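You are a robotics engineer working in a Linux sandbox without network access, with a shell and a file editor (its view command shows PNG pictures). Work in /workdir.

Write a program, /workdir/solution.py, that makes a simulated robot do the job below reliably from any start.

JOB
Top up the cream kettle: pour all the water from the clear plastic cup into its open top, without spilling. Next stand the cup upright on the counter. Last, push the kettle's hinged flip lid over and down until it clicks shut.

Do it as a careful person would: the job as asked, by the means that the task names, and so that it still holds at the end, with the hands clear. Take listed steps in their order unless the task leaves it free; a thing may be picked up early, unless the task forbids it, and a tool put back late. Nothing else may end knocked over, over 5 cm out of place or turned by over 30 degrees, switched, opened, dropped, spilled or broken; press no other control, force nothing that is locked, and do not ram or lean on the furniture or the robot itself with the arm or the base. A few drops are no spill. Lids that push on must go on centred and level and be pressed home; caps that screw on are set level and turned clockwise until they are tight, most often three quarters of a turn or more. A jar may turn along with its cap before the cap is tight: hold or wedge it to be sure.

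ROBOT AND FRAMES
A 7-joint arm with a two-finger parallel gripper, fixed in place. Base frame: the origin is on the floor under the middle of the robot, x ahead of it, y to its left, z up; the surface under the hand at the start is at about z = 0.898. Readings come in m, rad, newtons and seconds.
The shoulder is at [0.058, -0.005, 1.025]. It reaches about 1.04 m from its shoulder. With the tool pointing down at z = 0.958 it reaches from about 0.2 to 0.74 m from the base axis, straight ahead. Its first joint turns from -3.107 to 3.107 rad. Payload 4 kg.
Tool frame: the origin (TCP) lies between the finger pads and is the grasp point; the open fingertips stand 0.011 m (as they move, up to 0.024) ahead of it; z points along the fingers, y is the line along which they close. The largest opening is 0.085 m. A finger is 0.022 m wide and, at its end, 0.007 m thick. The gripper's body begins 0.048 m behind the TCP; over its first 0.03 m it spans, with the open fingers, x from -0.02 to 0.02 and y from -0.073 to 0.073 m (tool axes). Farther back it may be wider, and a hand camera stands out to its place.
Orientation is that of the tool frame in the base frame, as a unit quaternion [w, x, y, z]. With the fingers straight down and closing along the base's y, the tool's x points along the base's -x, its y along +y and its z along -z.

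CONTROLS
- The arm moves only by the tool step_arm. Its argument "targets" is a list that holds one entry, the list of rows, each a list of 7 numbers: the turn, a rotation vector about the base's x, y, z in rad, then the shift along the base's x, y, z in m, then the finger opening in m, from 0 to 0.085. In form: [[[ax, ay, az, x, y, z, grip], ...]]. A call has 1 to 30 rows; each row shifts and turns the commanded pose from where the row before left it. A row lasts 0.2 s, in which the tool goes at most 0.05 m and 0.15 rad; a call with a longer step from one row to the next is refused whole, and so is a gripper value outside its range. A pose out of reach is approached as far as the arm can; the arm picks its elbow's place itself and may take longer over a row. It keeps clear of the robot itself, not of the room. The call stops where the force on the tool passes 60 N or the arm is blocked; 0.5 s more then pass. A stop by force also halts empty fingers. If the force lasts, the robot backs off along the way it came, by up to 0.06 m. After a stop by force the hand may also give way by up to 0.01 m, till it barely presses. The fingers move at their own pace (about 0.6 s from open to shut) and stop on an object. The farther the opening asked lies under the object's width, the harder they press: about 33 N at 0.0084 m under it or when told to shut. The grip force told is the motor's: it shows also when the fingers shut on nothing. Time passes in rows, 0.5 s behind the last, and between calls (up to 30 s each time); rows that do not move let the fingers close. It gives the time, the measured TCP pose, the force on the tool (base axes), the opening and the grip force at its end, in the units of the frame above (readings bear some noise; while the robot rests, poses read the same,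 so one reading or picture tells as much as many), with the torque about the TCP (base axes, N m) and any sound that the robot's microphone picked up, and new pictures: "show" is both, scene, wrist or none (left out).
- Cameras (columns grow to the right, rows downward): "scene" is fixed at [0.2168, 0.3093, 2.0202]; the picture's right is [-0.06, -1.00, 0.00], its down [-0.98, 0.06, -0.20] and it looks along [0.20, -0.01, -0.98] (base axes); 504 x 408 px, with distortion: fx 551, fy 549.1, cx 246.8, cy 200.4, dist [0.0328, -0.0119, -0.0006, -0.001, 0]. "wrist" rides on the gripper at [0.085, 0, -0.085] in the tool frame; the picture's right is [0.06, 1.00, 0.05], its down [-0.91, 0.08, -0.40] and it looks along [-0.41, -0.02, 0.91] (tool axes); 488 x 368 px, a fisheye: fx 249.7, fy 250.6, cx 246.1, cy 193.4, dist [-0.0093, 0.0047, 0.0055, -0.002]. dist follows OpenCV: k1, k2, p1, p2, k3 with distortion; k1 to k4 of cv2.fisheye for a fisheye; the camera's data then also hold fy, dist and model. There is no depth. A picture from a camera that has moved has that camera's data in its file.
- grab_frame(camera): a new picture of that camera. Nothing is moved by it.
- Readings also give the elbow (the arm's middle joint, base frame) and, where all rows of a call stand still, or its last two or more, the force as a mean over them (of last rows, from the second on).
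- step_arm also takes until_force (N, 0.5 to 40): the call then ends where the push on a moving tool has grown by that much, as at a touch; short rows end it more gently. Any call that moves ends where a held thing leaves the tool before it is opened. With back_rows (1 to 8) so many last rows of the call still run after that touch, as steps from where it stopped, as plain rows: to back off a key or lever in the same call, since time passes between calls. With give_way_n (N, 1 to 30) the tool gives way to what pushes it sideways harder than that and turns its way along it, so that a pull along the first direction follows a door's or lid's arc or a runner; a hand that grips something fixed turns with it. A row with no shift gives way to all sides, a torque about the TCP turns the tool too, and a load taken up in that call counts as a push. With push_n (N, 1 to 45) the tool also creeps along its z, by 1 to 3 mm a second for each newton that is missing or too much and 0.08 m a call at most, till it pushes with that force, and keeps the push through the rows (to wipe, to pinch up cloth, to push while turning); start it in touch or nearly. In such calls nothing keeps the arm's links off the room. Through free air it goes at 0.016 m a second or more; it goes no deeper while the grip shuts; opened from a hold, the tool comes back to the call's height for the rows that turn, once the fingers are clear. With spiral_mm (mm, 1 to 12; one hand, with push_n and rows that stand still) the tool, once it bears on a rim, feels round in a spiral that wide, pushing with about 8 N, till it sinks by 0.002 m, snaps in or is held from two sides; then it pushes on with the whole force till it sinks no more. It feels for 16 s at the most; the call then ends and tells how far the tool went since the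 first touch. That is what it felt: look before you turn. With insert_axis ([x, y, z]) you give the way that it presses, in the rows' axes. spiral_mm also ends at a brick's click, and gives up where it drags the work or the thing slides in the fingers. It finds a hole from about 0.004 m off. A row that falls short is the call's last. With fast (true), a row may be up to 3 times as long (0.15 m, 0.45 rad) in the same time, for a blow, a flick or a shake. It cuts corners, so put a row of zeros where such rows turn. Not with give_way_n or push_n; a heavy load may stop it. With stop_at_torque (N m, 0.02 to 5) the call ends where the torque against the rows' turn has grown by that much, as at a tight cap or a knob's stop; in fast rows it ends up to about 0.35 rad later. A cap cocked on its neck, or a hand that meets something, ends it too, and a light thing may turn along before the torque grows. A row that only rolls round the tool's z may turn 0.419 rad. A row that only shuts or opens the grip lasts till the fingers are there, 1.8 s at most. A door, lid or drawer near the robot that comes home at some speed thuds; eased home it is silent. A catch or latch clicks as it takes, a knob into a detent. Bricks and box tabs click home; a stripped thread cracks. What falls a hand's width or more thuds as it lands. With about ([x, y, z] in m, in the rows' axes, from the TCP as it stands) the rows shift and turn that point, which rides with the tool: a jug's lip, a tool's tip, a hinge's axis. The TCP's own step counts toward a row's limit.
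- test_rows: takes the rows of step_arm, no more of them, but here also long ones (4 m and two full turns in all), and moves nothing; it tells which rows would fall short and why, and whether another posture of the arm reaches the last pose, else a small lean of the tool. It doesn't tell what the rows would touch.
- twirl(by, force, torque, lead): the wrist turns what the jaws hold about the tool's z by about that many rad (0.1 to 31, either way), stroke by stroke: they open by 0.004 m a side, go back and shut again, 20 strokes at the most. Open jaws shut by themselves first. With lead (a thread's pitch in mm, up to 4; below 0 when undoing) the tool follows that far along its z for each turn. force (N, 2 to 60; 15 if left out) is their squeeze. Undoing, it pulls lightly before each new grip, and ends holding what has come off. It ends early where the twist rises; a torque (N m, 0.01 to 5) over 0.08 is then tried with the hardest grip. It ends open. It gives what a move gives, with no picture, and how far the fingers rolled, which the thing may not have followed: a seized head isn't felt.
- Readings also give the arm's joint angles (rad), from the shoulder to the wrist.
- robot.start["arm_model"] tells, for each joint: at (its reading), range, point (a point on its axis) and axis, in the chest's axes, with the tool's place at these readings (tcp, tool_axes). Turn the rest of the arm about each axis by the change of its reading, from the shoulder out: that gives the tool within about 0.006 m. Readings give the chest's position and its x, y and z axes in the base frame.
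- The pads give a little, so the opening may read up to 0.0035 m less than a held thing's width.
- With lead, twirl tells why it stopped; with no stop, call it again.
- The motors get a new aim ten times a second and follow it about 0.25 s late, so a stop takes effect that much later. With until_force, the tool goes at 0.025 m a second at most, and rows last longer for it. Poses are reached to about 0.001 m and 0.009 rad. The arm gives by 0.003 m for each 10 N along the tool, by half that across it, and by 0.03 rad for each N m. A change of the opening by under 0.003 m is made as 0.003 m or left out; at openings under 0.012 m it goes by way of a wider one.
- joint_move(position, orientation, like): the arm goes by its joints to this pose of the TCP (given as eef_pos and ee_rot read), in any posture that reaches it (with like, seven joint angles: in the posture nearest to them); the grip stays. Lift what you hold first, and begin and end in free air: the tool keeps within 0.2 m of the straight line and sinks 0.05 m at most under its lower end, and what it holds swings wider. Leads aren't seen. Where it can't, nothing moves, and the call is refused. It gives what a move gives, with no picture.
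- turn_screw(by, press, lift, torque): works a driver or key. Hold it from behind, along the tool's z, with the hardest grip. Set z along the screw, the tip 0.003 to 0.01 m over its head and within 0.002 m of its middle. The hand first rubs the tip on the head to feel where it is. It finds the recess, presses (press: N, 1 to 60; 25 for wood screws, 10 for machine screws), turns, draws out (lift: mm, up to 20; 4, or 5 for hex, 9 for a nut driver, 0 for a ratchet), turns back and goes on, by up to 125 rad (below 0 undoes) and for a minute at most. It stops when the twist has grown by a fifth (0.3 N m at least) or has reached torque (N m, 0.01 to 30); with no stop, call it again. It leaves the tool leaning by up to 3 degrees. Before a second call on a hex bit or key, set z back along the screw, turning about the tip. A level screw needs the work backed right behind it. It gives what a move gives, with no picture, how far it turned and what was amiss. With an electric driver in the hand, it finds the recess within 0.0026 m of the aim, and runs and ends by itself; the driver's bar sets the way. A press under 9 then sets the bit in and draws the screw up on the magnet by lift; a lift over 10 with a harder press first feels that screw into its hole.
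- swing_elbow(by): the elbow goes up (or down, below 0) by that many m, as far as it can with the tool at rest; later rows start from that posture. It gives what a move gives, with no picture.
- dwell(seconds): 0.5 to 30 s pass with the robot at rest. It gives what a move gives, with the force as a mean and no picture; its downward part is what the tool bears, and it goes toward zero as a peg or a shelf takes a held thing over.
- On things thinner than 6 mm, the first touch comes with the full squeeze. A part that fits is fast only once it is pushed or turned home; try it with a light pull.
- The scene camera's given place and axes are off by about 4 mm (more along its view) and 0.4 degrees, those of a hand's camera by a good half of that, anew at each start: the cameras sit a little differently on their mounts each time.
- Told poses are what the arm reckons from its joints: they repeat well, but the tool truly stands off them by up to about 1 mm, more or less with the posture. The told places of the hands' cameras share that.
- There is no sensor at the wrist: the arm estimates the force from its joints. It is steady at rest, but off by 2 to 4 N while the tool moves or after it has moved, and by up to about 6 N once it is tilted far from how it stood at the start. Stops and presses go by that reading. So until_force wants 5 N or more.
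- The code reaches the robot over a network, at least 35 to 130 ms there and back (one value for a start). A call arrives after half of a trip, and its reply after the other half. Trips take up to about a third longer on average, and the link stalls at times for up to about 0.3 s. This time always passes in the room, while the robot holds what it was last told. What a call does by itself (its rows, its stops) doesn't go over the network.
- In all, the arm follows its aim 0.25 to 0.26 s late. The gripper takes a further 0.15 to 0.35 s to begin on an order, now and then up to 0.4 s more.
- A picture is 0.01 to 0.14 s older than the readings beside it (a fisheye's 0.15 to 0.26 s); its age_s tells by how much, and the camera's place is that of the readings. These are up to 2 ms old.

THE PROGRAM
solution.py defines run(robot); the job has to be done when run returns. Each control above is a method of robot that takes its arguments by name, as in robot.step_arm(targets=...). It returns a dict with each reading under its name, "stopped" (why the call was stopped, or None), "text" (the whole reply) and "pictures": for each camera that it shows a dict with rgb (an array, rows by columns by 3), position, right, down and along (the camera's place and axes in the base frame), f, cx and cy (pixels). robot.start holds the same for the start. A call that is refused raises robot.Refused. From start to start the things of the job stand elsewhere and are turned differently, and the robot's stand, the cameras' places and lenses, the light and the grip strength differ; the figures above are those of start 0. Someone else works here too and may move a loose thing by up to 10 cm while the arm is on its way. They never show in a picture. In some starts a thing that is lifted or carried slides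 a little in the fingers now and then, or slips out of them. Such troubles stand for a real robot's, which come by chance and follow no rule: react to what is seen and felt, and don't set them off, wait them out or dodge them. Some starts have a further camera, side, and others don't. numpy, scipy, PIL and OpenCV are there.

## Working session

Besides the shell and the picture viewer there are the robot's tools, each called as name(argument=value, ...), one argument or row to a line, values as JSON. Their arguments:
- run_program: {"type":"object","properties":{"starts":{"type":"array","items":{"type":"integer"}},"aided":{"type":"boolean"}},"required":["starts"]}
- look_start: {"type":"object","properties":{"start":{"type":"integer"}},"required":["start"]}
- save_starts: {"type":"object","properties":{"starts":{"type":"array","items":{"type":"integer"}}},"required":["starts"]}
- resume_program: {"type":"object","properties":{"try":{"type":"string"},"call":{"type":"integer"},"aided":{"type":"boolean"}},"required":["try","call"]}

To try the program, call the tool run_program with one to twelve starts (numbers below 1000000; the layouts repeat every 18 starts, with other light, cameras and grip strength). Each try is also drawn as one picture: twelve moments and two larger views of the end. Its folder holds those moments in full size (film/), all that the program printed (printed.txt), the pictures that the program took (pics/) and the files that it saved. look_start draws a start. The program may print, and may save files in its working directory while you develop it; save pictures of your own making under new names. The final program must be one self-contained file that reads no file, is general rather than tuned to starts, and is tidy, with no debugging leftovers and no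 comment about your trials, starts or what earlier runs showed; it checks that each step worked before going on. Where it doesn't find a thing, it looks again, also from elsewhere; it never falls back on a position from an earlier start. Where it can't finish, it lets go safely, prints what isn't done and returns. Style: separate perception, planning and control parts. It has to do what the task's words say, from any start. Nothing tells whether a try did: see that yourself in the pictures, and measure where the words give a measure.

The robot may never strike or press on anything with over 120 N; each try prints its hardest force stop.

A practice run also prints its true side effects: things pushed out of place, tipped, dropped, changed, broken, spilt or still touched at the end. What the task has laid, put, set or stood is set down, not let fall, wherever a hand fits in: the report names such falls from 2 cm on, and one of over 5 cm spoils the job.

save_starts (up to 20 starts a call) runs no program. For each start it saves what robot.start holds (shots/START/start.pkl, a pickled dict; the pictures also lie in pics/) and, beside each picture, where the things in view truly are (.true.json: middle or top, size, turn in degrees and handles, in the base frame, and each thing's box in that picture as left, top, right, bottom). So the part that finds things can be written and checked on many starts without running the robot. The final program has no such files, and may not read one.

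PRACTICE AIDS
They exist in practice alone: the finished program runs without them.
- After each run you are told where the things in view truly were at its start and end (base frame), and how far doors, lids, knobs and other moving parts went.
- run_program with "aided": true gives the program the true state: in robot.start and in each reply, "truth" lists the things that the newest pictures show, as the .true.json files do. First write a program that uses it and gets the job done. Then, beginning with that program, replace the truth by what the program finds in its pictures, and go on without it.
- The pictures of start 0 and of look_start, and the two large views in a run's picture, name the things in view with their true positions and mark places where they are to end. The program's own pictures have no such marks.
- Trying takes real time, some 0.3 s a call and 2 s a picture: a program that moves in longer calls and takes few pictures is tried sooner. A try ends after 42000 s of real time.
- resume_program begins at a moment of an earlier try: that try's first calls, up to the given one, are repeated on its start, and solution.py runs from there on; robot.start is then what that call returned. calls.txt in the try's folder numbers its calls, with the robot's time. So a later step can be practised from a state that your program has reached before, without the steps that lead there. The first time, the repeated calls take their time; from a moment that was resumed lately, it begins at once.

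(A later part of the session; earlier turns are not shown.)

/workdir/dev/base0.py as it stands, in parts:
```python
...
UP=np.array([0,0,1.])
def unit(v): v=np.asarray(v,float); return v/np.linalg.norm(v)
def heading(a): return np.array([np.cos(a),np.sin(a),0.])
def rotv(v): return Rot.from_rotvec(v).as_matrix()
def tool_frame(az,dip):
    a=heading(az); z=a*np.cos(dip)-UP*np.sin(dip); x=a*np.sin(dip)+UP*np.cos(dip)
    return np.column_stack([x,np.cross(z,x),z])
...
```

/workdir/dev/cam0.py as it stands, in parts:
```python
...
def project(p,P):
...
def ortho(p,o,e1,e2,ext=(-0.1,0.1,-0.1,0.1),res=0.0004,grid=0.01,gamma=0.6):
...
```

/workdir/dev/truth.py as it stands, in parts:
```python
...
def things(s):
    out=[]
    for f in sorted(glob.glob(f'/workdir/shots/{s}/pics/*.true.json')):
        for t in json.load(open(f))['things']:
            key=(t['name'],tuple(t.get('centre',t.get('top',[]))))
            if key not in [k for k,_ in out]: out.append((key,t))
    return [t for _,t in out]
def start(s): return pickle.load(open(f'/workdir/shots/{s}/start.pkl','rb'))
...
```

View /workdir/dev/z.png

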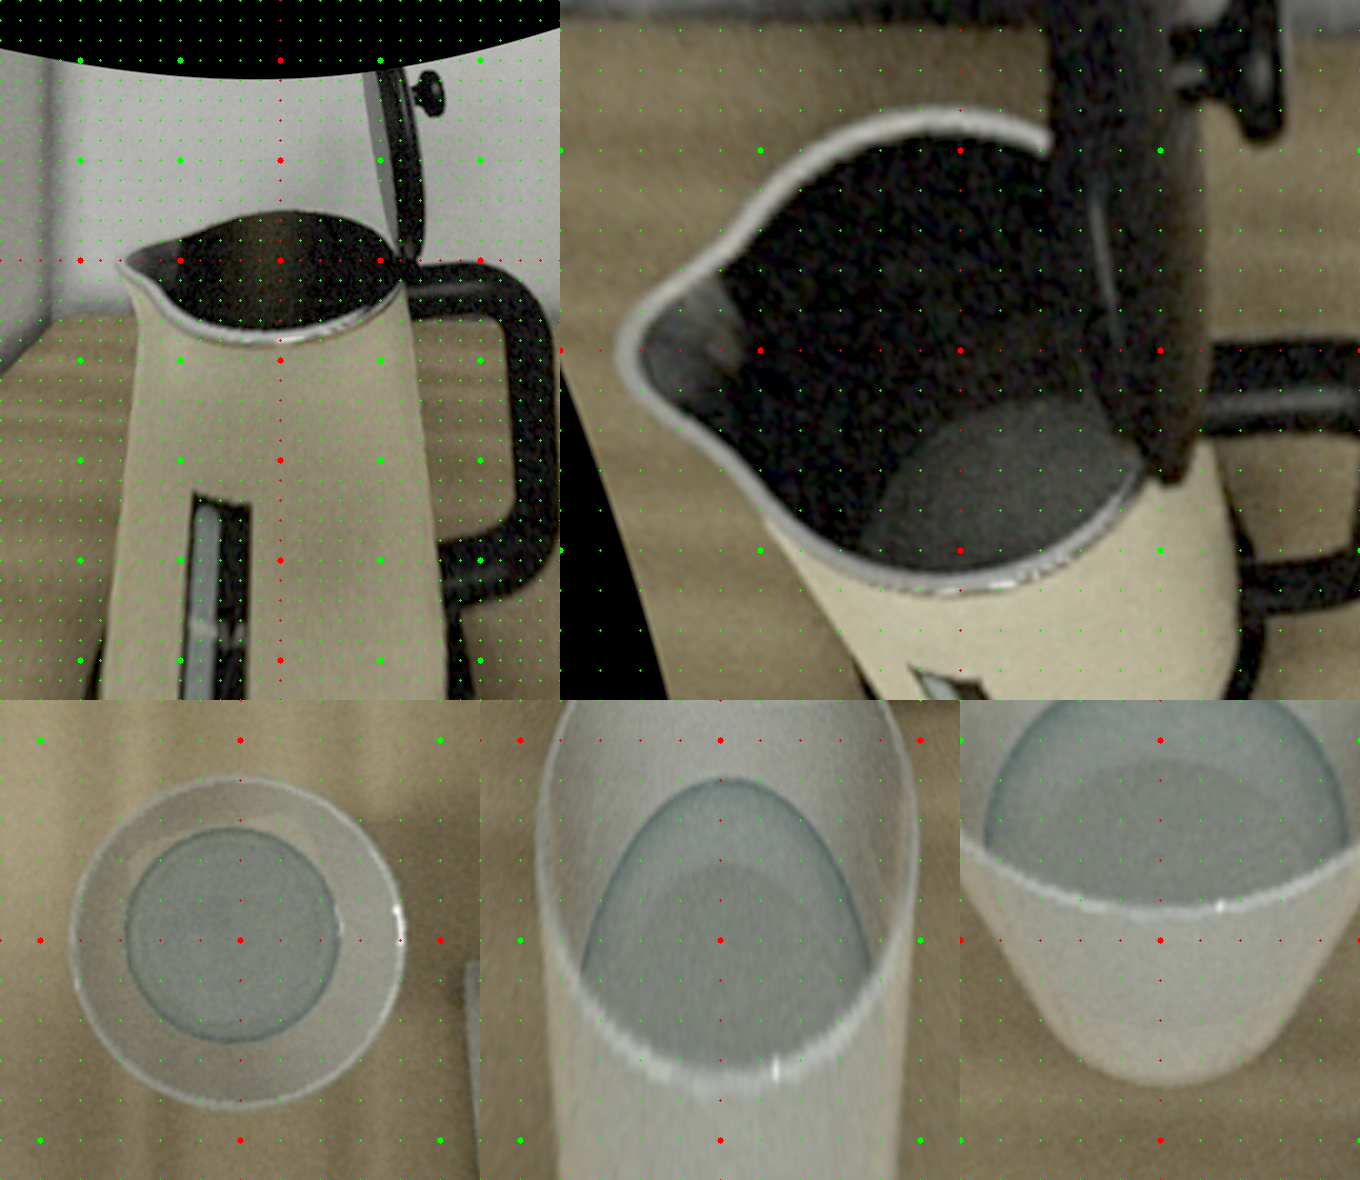

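```bash
cd /workdir && cat > dev/kin0.py <<'E'
class Kinematics:
    def __init__(self, start):
        model = start["arm_model"]
        origin, axes = np.array(start["chest position"]), np.array(start["chest axes"])
        self.zero = np.array(model["at"])
        self.low, self.high = np.array(model["range"]).T
        self.points = origin + np.array(model["point"]) @ axes
        self.axes = np.array([unit(a) for a in np.array(model["axis"]) @ axes])
        self.tcp = origin + np.array(model["tcp"]) @ axes
        self.tool = Rot.from_matrix((np.array(model["tool_axes"]) @ axes).T).as_matrix()
    def forward(self, q):
        q = np.atleast_2d(q)
        turn, shift = np.tile(np.eye(3), (len(q), 1, 1)), np.zeros((len(q), 3))
        points, axes = [], []
        for point, axis, angle in zip(self.points, self.axes, (q - self.zero).T):
            points.append(turn @ point + shift)
            axes.append(turn @ axis)
            turn = turn @ rotv(angle[:, None] * axis)
            shift = points[-1] - turn @ point
        return turn @ self.tcp + shift, turn @ self.tool, np.stack(points, 1), np.stack(axes, 1)
    def solve(self, q, p, R, rounds=3, centre=0.0):
        q = np.atleast_2d(q).astype(float)
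        for i in range(rounds+1):
            tcp, tool, points, axes = self.forward(q)
            error = np.hstack([p - tcp, 0.3 * Rot.from_matrix(R @ tool.transpose(0, 2, 1)).as_rotvec()])
            if i==rounds: break
            jac = np.concatenate([np.cross(axes, tcp[:, None] - points), 0.3 * axes], 2)
            inv = jac @ np.linalg.inv(jac.transpose(0, 2, 1) @ jac + 1e-4 * np.eye(6))
            step = (inv @ error[..., None])[..., 0]
            if centre and i<rounds-3:
                pull=-centre*((q-(self.low+self.high)/2)/((self.high-self.low)/2))**3
                step+=pull-(inv@(jac.transpose(0,2,1)@pull[...,None]))[...,0]
            step /= np.maximum(1, np.abs(step).max(1, keepdims=True) / 0.4)
            q = np.clip(q + step, self.low, self.high)
        return q, np.linalg.norm(error, axis=1)
E
cat > dev/t.py <<'E'
from cam0 import *; from base0 import *; from truth import *
exec(open('kin0.py').read())
L=pickle.load(open('../runs/003_start10/log.pkl','rb'))[:-1]
s=start(10); k=Kinematics(s); L=[('s',s)]+L
def pose(d):
    w,x,y,z=d['ee_rot']; return np.array(d['eef_pos']),Rot.from_quat([x,y,z,w]).as_matrix()
for (t0,d0),(t1,d1) in zip(L,L[1:]):
    p0,R0=pose(d0); p1,R1=pose(d1); q=np.array(d0['joint angles']); r=Rot.from_matrix(R1@R0.T).as_rotvec()
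    for t in np.linspace(0,1,30): q,e=k.solve(q,p0+t*(p1-p0),rotv(t*r)@R0)
    print(t1,np.round(k.forward(d1['joint angles'])[0][0]-p1,4),np.round(q[0],2),np.round(d1['joint angles'],2))
print(np.round(k.forward(np.zeros(7))[2],3),np.round(k.forward(np.zeros(7))[3],2),np.round(k.forward(np.zeros(7))[1],2))
from scipy.optimize import least_squares
def onz(p,uv,z): return least_squares(lambda x:project(p,[x[0],x[1],z])-uv,[0.1,0.1]).x
print('mast',onz(start(8)['pictures']['side'],np.array([388,143])*1.2,0.75), onz(start(7)['pictures']['side'],np.array([255,60])*1.2,0.75))
for z in (1.3,1.4,1.5): print(z,onz(start(1)['pictures']['side'],np.array([330,208])*1.2,z),onz(start(1)['pictures']['side'],np.array([412,190])*1.2,z),onz(start(1)['pictures']['side'],np.array([380,225])*1.2,z),onz(start(1)['pictures']['scene'],np.array([445,200])*1.02,z))
E
cd dev && python3 t.py; cd ..;  python3 -c "
import cv2,numpy as np
f='runs/003_start10/pics/%s.png'
a=cv2.imread('shots/5/pics/000_scene.png')[100:280,90:270]
b=cv2.imread('shots/13/pics/000_scene.png')[210:390,100:280]
c=cv2.imread('shots/12/pics/000_scene.png')[130:270,290:430]
d=cv2.imread(f%'010_scene')[260:408,290:438]
e=cv2.imread(f%'006_scene')[280:408,70:198]
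g=cv2.imread('shots/1/pics/000_scene.png')[130:270,320:460]
r=lambda i:cv2.resize(i,(450,450),interpolation=cv2.INTER_CUBIC)
im=np.vstack([np.hstack([r(a),r(b),r(c)]),np.hstack([r(d),r(e),r(g)])])
cv2.imwrite('dev/z.png',(255*(im/255.)**0.55).astype('uint8'))"
```

```text
up [-0.0001  0.0006  0.0004] [ 2.1  -0.31  1.46  1.05  0.36  2.04  2.69] [ 2.12 -0.14  1.85  1.05  0.15  2.05  2.94]
k1 [-0.0002  0.0002 -0.0001] [ 3.05 -0.37  1.99  0.78  0.54  2.04  2.38] [ 3.07 -0.38  1.96  0.78  0.55  2.06  2.37]
k2 [ 0.0002  0.0004 -0.0006] [ 3.05 -0.39  1.93  0.78  0.58  2.04  2.35] [ 3.07 -0.39  1.93  0.78  0.57  2.06  2.35]
k3 [ 0.0002  0.     -0.0007] [ 3.05 -0.4   1.9   0.8   0.59  2.04  2.32] [ 3.06 -0.4   1.88  0.8   0.6   2.05  2.31]
k4 [ 0.0003 -0.0001 -0.0002] [ 3.05 -0.38  1.87  0.93  0.53  1.74  0.89] [ 3.07 -0.44  1.7   0.93  0.65  1.78  0.82]
k5 [-0.0004 -0.     -0.0007] [ 2.    0.26  0.68  2.04  1.4   0.88 -2.06] [ 1.86  0.25  0.5   2.04  1.42  0.93 -2.07]
c1 [-0.     -0.0005 -0.0001] [ 1.91 -0.41  1.17  1.49  0.55  1.48 -0.49] [ 1.83 -0.34  1.2   1.49  0.46  1.44 -0.41]
c2 [-0.0002  0.0004  0.0002] [ 1.86 -0.36  1.33  1.89  0.54  1.05 -0.51] [ 1.86 -0.37  1.33  1.88  0.54  1.05 -0.52]
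c3 [ 0. -0.  0.] [ 1.18 -0.23  0.6   2.5   1.38  0.51 -1.7 ] [ 0.93 -0.2   0.41  2.5   1.36  0.43 -1.67]
c4 [0.0004 0.0003 0.0004] [ 0.91 -0.16  0.4   2.53  1.56  0.42 -1.89] [ 0.67 -0.15  0.19  2.53  1.57  0.36 -1.89]
[[[ 6.000e-02  0.000e+00  8.960e-01]
  [ 6.000e-02 -5.000e-03  1.025e+00]
  [ 6.000e-02 -1.200e-02  1.235e+00]
  [ 6.000e-02 -5.000e-03  1.446e+00]
  [ 6.000e-02  1.000e-03  1.654e+00]
  [ 6.000e-02  1.000e-03  1.760e+00]
  [ 6.000e-02  1.000e-03  1.927e+00]]] [[[ 0.  0.  1.]
  [ 0.  1.  0.]
  [-0. -0. -1.]
  [ 0.  1. -0.]
  [-0. -0. -1.]
  [-0.  1. -0.]
  [-0. -0. -1.]]] [[[-1.  0.  0.]
  [-0. -1.  0.]
  [ 0.  0.  1.]]]
mast [-0.05010417  0.16006778] [-0.05761277  0.17177895]
1.3 [0.20522854 0.15093044] [ 0.19260321 -0.11116402] [0.10189696 0.04847559] [ 0.26750666 -0.01940335]
1.4 [0.12469755 0.20110878] [ 0.11334467 -0.03457018] [0.03178036 0.10897997] [0.17162877 0.09893838]
1.5 [0.04416655 0.25128713] [0.03408614 0.04202365] [-0.03833625  0.16948434] [0.07575089 0.21728011]
```

View /workdir/dev/z.png

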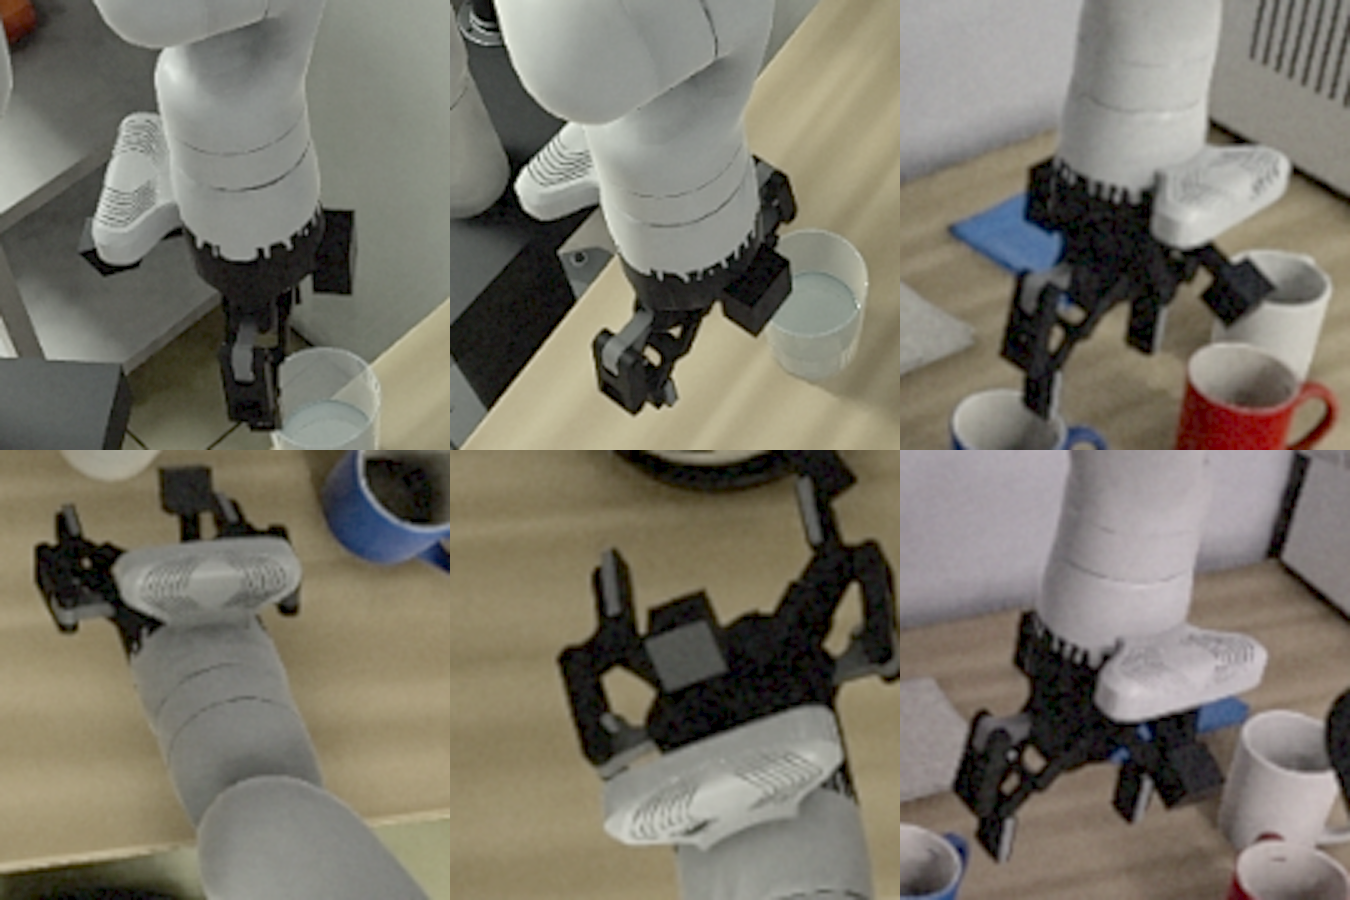

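```bash
cd /workdir && cat > dev/t.py <<'E'
from base0 import *; from truth import *
import itertools
D=np.radians
H=np.array([(0,s*y,z,r) for s in(1,-1) for y,z,r in[(0.047,0,0.014),(0.052,-0.025,0.016),(0.057,-0.045,0.02),(0.052,-0.07,0.022)]]+[(0,0,-0.1,0.043),(0,0,-0.14,0.048),(0,0,-0.19,0.048),(0,0,-0.25,0.05),(0,0,-0.31,0.055),(-0.048,0,-0.125,0.024),(0.09,0,-0.097,0.025),(0.06,0.03,-0.155,0.026),(0.06,-0.03,-0.155,0.026)])
def cyl(r,z,R,z0,z1):
    a=r-R; b=np.maximum(z-z1,z0-z); return np.minimum(np.maximum(a,b),0)+np.hypot(np.maximum(a,0),np.maximum(b,0))
def sdf(P):
    u,v,z=P[...,0],P[...,1],P[...,2]; r=np.hypot(u,v)
    d=cyl(r,z,0.062-0.1*np.minimum(z,0),-0.3,0)
    d=np.minimum(d,cyl(np.hypot(u+0.06,v),z,0.024,-0.1,0))
    d=np.minimum(d,cyl(np.hypot(u-np.clip(u,0.05,0.125),v),z,0.014,-0.2,0))
    c,s=np.cos(D(82)),np.sin(D(82)); a=-(u-0.0585)*c+(z-0.003)*s; n=(u-0.0585)*s+(z-0.003)*c
    d=np.minimum(d,cyl(np.hypot(a-0.0585,v),n,0.06,-0.01,0.012))
    return d
an=np.linspace(0,2*np.pi,16,endpoint=False)
cupP=np.concatenate([np.stack([r*np.cos(an),r*np.sin(an),0*an+z],1) for r,z in[(0.0415,0),(0.038,-0.033),(0.035,-0.066),(0.032,-0.1)]])
Ks=[]
for s in range(18):
    k=[t for t in things(s) if t['name']=='kettle'][0]; h=heading(D(k['yaw'])); K=np.array(k['centre'])-0.0285*h; K[2]=k['foot_top_z'][1]
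    Ks.append(np.column_stack([h,np.cross(UP,h),UP]).T@(np.array([0.06,0,1.025])-K))
Ks=np.array(Ks)
for flip,dip in [(0,0),(0,8),(0,15),(0,25),(0,35),(1,35),(1,45)]:
    res=[]
    for beta,phi,(ou,ov) in itertools.product([-110,-90,-70,-50,-30,30,50,70,90,110],range(0,360,10),[(-0.01,0),(-0.02,0),(-0.015,-0.01)]):
        d=heading(D(phi)); R0=tool_frame(D(phi-beta),D(dip))@rotv([0,0,np.pi*flip])
        P=np.vstack([H[:,:3]@R0.T+[0,0,-0.045],cupP])-0.041*d; rad=np.r_[H[:,3],np.zeros(len(cupP))]
        T=np.array([P@rotv(np.cross(UP,d)*D(t)).T for t in(60,80,105)])+[ou,ov,0]-0.012*d
        for h in np.arange(0.03,0.15,0.01):
            if (sdf(T+h*UP)-rad).min()>0.012: break
        W=T[:,12]+h*UP; reach=np.linalg.norm(W[None]-Ks[:,None],axis=2).max(1)
        res.append((h,beta,phi,reach))
    out=[]
    for s in range(18):
        b=min([r for r in res if r[3][s]<0.69],key=lambda r:r[0]+0.01*r[3][s]); out.append('%d:%.0f/%d/%d'%(s,b[0]*100,b[1],b[2]))
    print(flip,dip,' '.join(out))
E
cd dev && python3 t.py
```

```text
0 0 0:4/-50/10 1:6/-50/50 2:5/-30/60 3:4/-50/10 4:4/-50/10 5:4/-50/10 6:4/-50/10 7:5/-30/50 8:5/-30/60 9:5/-30/60 10:4/-50/10 11:4/-50/10 12:5/-30/60 13:4/-50/0 14:4/-50/10 15:5/-50/20 16:4/-50/10 17:6/-50/50
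0 8 0:6/-70/0 1:7/-90/0 2:6/-30/60 3:5/-50/0 4:6/-70/0 5:5/-50/0 6:5/-50/0 7:6/-70/0 8:6/-30/60 9:6/-30/60 10:6/-70/0 11:5/-50/0 12:6/-30/60 13:4/-30/340 14:5/-50/0 15:6/-70/0 16:6/-70/0 17:7/-90/0
0 15 0:6/-70/350 1:8/-50/50 2:7/-30/60 3:6/-70/350 4:6/-70/350 5:6/-70/350 6:6/-70/350 7:6/-70/350 8:7/-90/340 9:7/-30/60 10:6/-70/350 11:5/-50/340 12:8/-50/50 13:4/-30/330 14:6/-70/350 15:6/-70/350 16:6/-70/350 17:7/-90/340
0 25 0:6/-90/320 1:10/-50/60 2:10/-50/60 3:6/-90/320 4:6/-90/320 5:6/-90/320 6:6/-90/320 7:7/-110/320 8:7/-110/320 9:7/-110/320 10:6/-90/320 11:6/-90/320 12:10/-50/60 13:3/-30/300 14:6/-90/320 15:7/-110/320 16:6/-90/320 17:7/-110/320
0 35 0:6/-90/310 1:11/-50/60 2:11/-50/60 3:6/-90/310 4:6/-90/310 5:6/-90/310 6:6/-90/310 7:8/-110/310 8:8/-110/310 9:8/-110/310 10:6/-90/310 11:6/-90/310 12:11/-50/60 13:4/-50/290 14:6/-90/310 15:8/-110/310 16:6/-90/310 17:8/-110/310
1 35 0:5/-50/350 1:6/-90/350 2:6/-90/350 3:5/-50/350 4:5/-50/350 5:5/-50/350 6:5/-50/350 7:6/-90/350 8:6/-90/350 9:6/-90/350 10:5/-50/350 11:4/-30/340 12:6/-90/350 13:3/-30/300 14:5/-50/350 15:6/-90/350 16:5/-50/350 17:6/-90/350
1 45 0:5/-50/330 1:6/-110/320 2:6/-110/320 3:5/-50/330 4:5/-50/330 5:5/-50/330 6:5/-50/330 7:6/-110/320 8:6/-110/320 9:6/-110/320 10:5/-50/330 11:5/-50/330 12:6/-110/320 13:4/-50/290 14:5/-50/330 15:6/-110/320 16:6/-110/320 17:6/-110/320
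```

```bash
cd /workdir && cat > dev/t.py <<'E'
from cam0 import *; from base0 import *; from truth import *
ims=[]
for s,c,z in [(6,'side',0),(3,'side',0),(8,'side',0),(10,'side',0.9),(13,'scene',0.9),(16,'scene',0.9)]:
    t=[t for t in things(s) if t['name']=='break counter'][0]; e=heading(np.radians(t['yaw'])); n=np.cross(UP,e); o=np.array(t['top'])-0.28*n-0.87*e
    if z==0: o[2]=0
    ims.append(ortho(start(s)['pictures'][c],o,e,n,(-0.3,0.9,-0.7,0.7),0.003,0.1)[:466,:400])
cv2.imwrite('z.png',np.vstack([np.hstack(ims[:3]),np.hstack(ims[3:])]))
for s in range(18):
    T=things(s); t=[t for t in T if t['name']=='break counter'][0]; e=heading(np.radians(t['yaw'])); n=np.cross(UP,e); o=np.array(t['top'])-0.28*n-0.87*e
    f=lambda p:np.round([(np.array(p)-o)@e,(np.array(p)-o)@n],2).tolist()
    print(s,'robot',f([0,0,0]),[(t['name'][:3],f(t['centre'])) for t in T if t['name'] in('mixing cup','kettle','mug')])
E
cd dev && python3 t.py
```

```text
0 robot [0.69, -0.27] [('mix', [0.52, 0.06]), ('ket', [0.3, 0.27]), ('mug', [0.57, 0.2]), ('mug', [0.79, 0.12]), ('mug', [0.89, 0.26])]
1 robot [0.7, -0.3] [('mix', [0.37, 0.08]), ('ket', [0.29, 0.28]), ('mug', [0.64, 0.2]), ('mug', [0.89, 0.11]), ('mug', [0.99, 0.21])]
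2 robot [0.67, -0.27] [('mix', [0.56, 0.1]), ('ket', [0.3, 0.28]), ('mug', [0.76, 0.21]), ('mug', [0.89, 0.14]), ('mug', [0.99, 0.28])]
3 robot [0.71, -0.3] [('mix', [0.32, 0.1]), ('ket', [0.31, 0.29]), ('mug', [0.62, 0.25]), ('mug', [0.86, 0.1]), ('mug', [0.99, 0.19])]
4 robot [0.69, -0.26] [('mix', [0.42, 0.05]), ('ket', [0.31, 0.29]), ('mug', [0.59, 0.13]), ('mug', [0.78, 0.1]), ('mug', [0.95, 0.23])]
5 robot [0.68, -0.25] [('mix', [0.4, 0.03]), ('ket', [0.29, 0.28]), ('mug', [0.7, 0.17])]
6 robot [0.67, -0.28] [('mix', [0.39, 0.05]), ('ket', [0.29, 0.29]), ('mug', [0.69, 0.17]), ('mug', [0.86, 0.09])]
7 robot [0.65, -0.29] [('mix', [0.49, 0.06]), ('ket', [0.3, 0.28]), ('mug', [0.66, 0.18]), ('mug', [0.82, 0.15]), ('mug', [1.05, 0.18])]
8 robot [0.66, -0.28] [('mix', [0.55, 0.07]), ('ket', [0.3, 0.29]), ('mug', [0.7, 0.14]), ('mug', [0.55, 0.26]), ('mug', [0.92, 0.2])]
9 robot [0.67, -0.27] [('mix', [0.57, 0.07]), ('ket', [0.31, 0.28]), ('mug', [0.85, 0.23]), ('mug', [1.01, 0.2])]
10 robot [0.69, -0.26] [('mix', [0.64, 0.25]), ('ket', [0.3, 0.3]), ('mug', [0.82, 0.16]), ('mug', [0.93, 0.11]), ('mug', [1.04, 0.25])]
11 robot [0.65, -0.26] [('mix', [0.44, 0.08]), ('ket', [0.3, 0.29]), ('mug', [0.64, 0.23]), ('mug', [0.83, 0.11]), ('mug', [0.87, 0.23])]
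12 robot [0.68, -0.3] [('mix', [0.44, 0.05]), ('ket', [0.3, 0.28]), ('mug', [0.7, 0.16]), ('mug', [0.87, 0.11]), ('mug', [0.99, 0.2])]
13 robot [0.45, -0.32] [('mix', [0.46, 0.16]), ('ket', [0.28, 0.29]), ('mug', [0.62, 0.25]), ('mug', [0.76, 0.2]), ('mug', [0.94, 0.27])]
14 robot [0.68, -0.27] [('mix', [0.37, 0.08]), ('ket', [0.3, 0.29]), ('mug', [0.72, 0.16]), ('mug', [0.52, 0.18]), ('mug', [0.9, 0.24])]
15 robot [0.61, -0.33] [('mix', [0.27, 0.09]), ('ket', [0.3, 0.29]), ('mug', [0.74, 0.17]), ('mug', [0.82, 0.27]), ('mug', [0.56, 0.26])]
16 robot [0.72, -0.3] [('mix', [0.22, 0.04]), ('ket', [0.29, 0.3]), ('mug', [0.75, 0.11]), ('mug', [0.64, 0.26]), ('mug', [0.93, 0.24])]
17 robot [0.72, -0.26] [('mix', [0.5, 0.09]), ('ket', [0.28, 0.28]), ('mug', [0.74, 0.26]), ('mug', [0.96, 0.18]), ('mug', [1.0, 0.28])]
```

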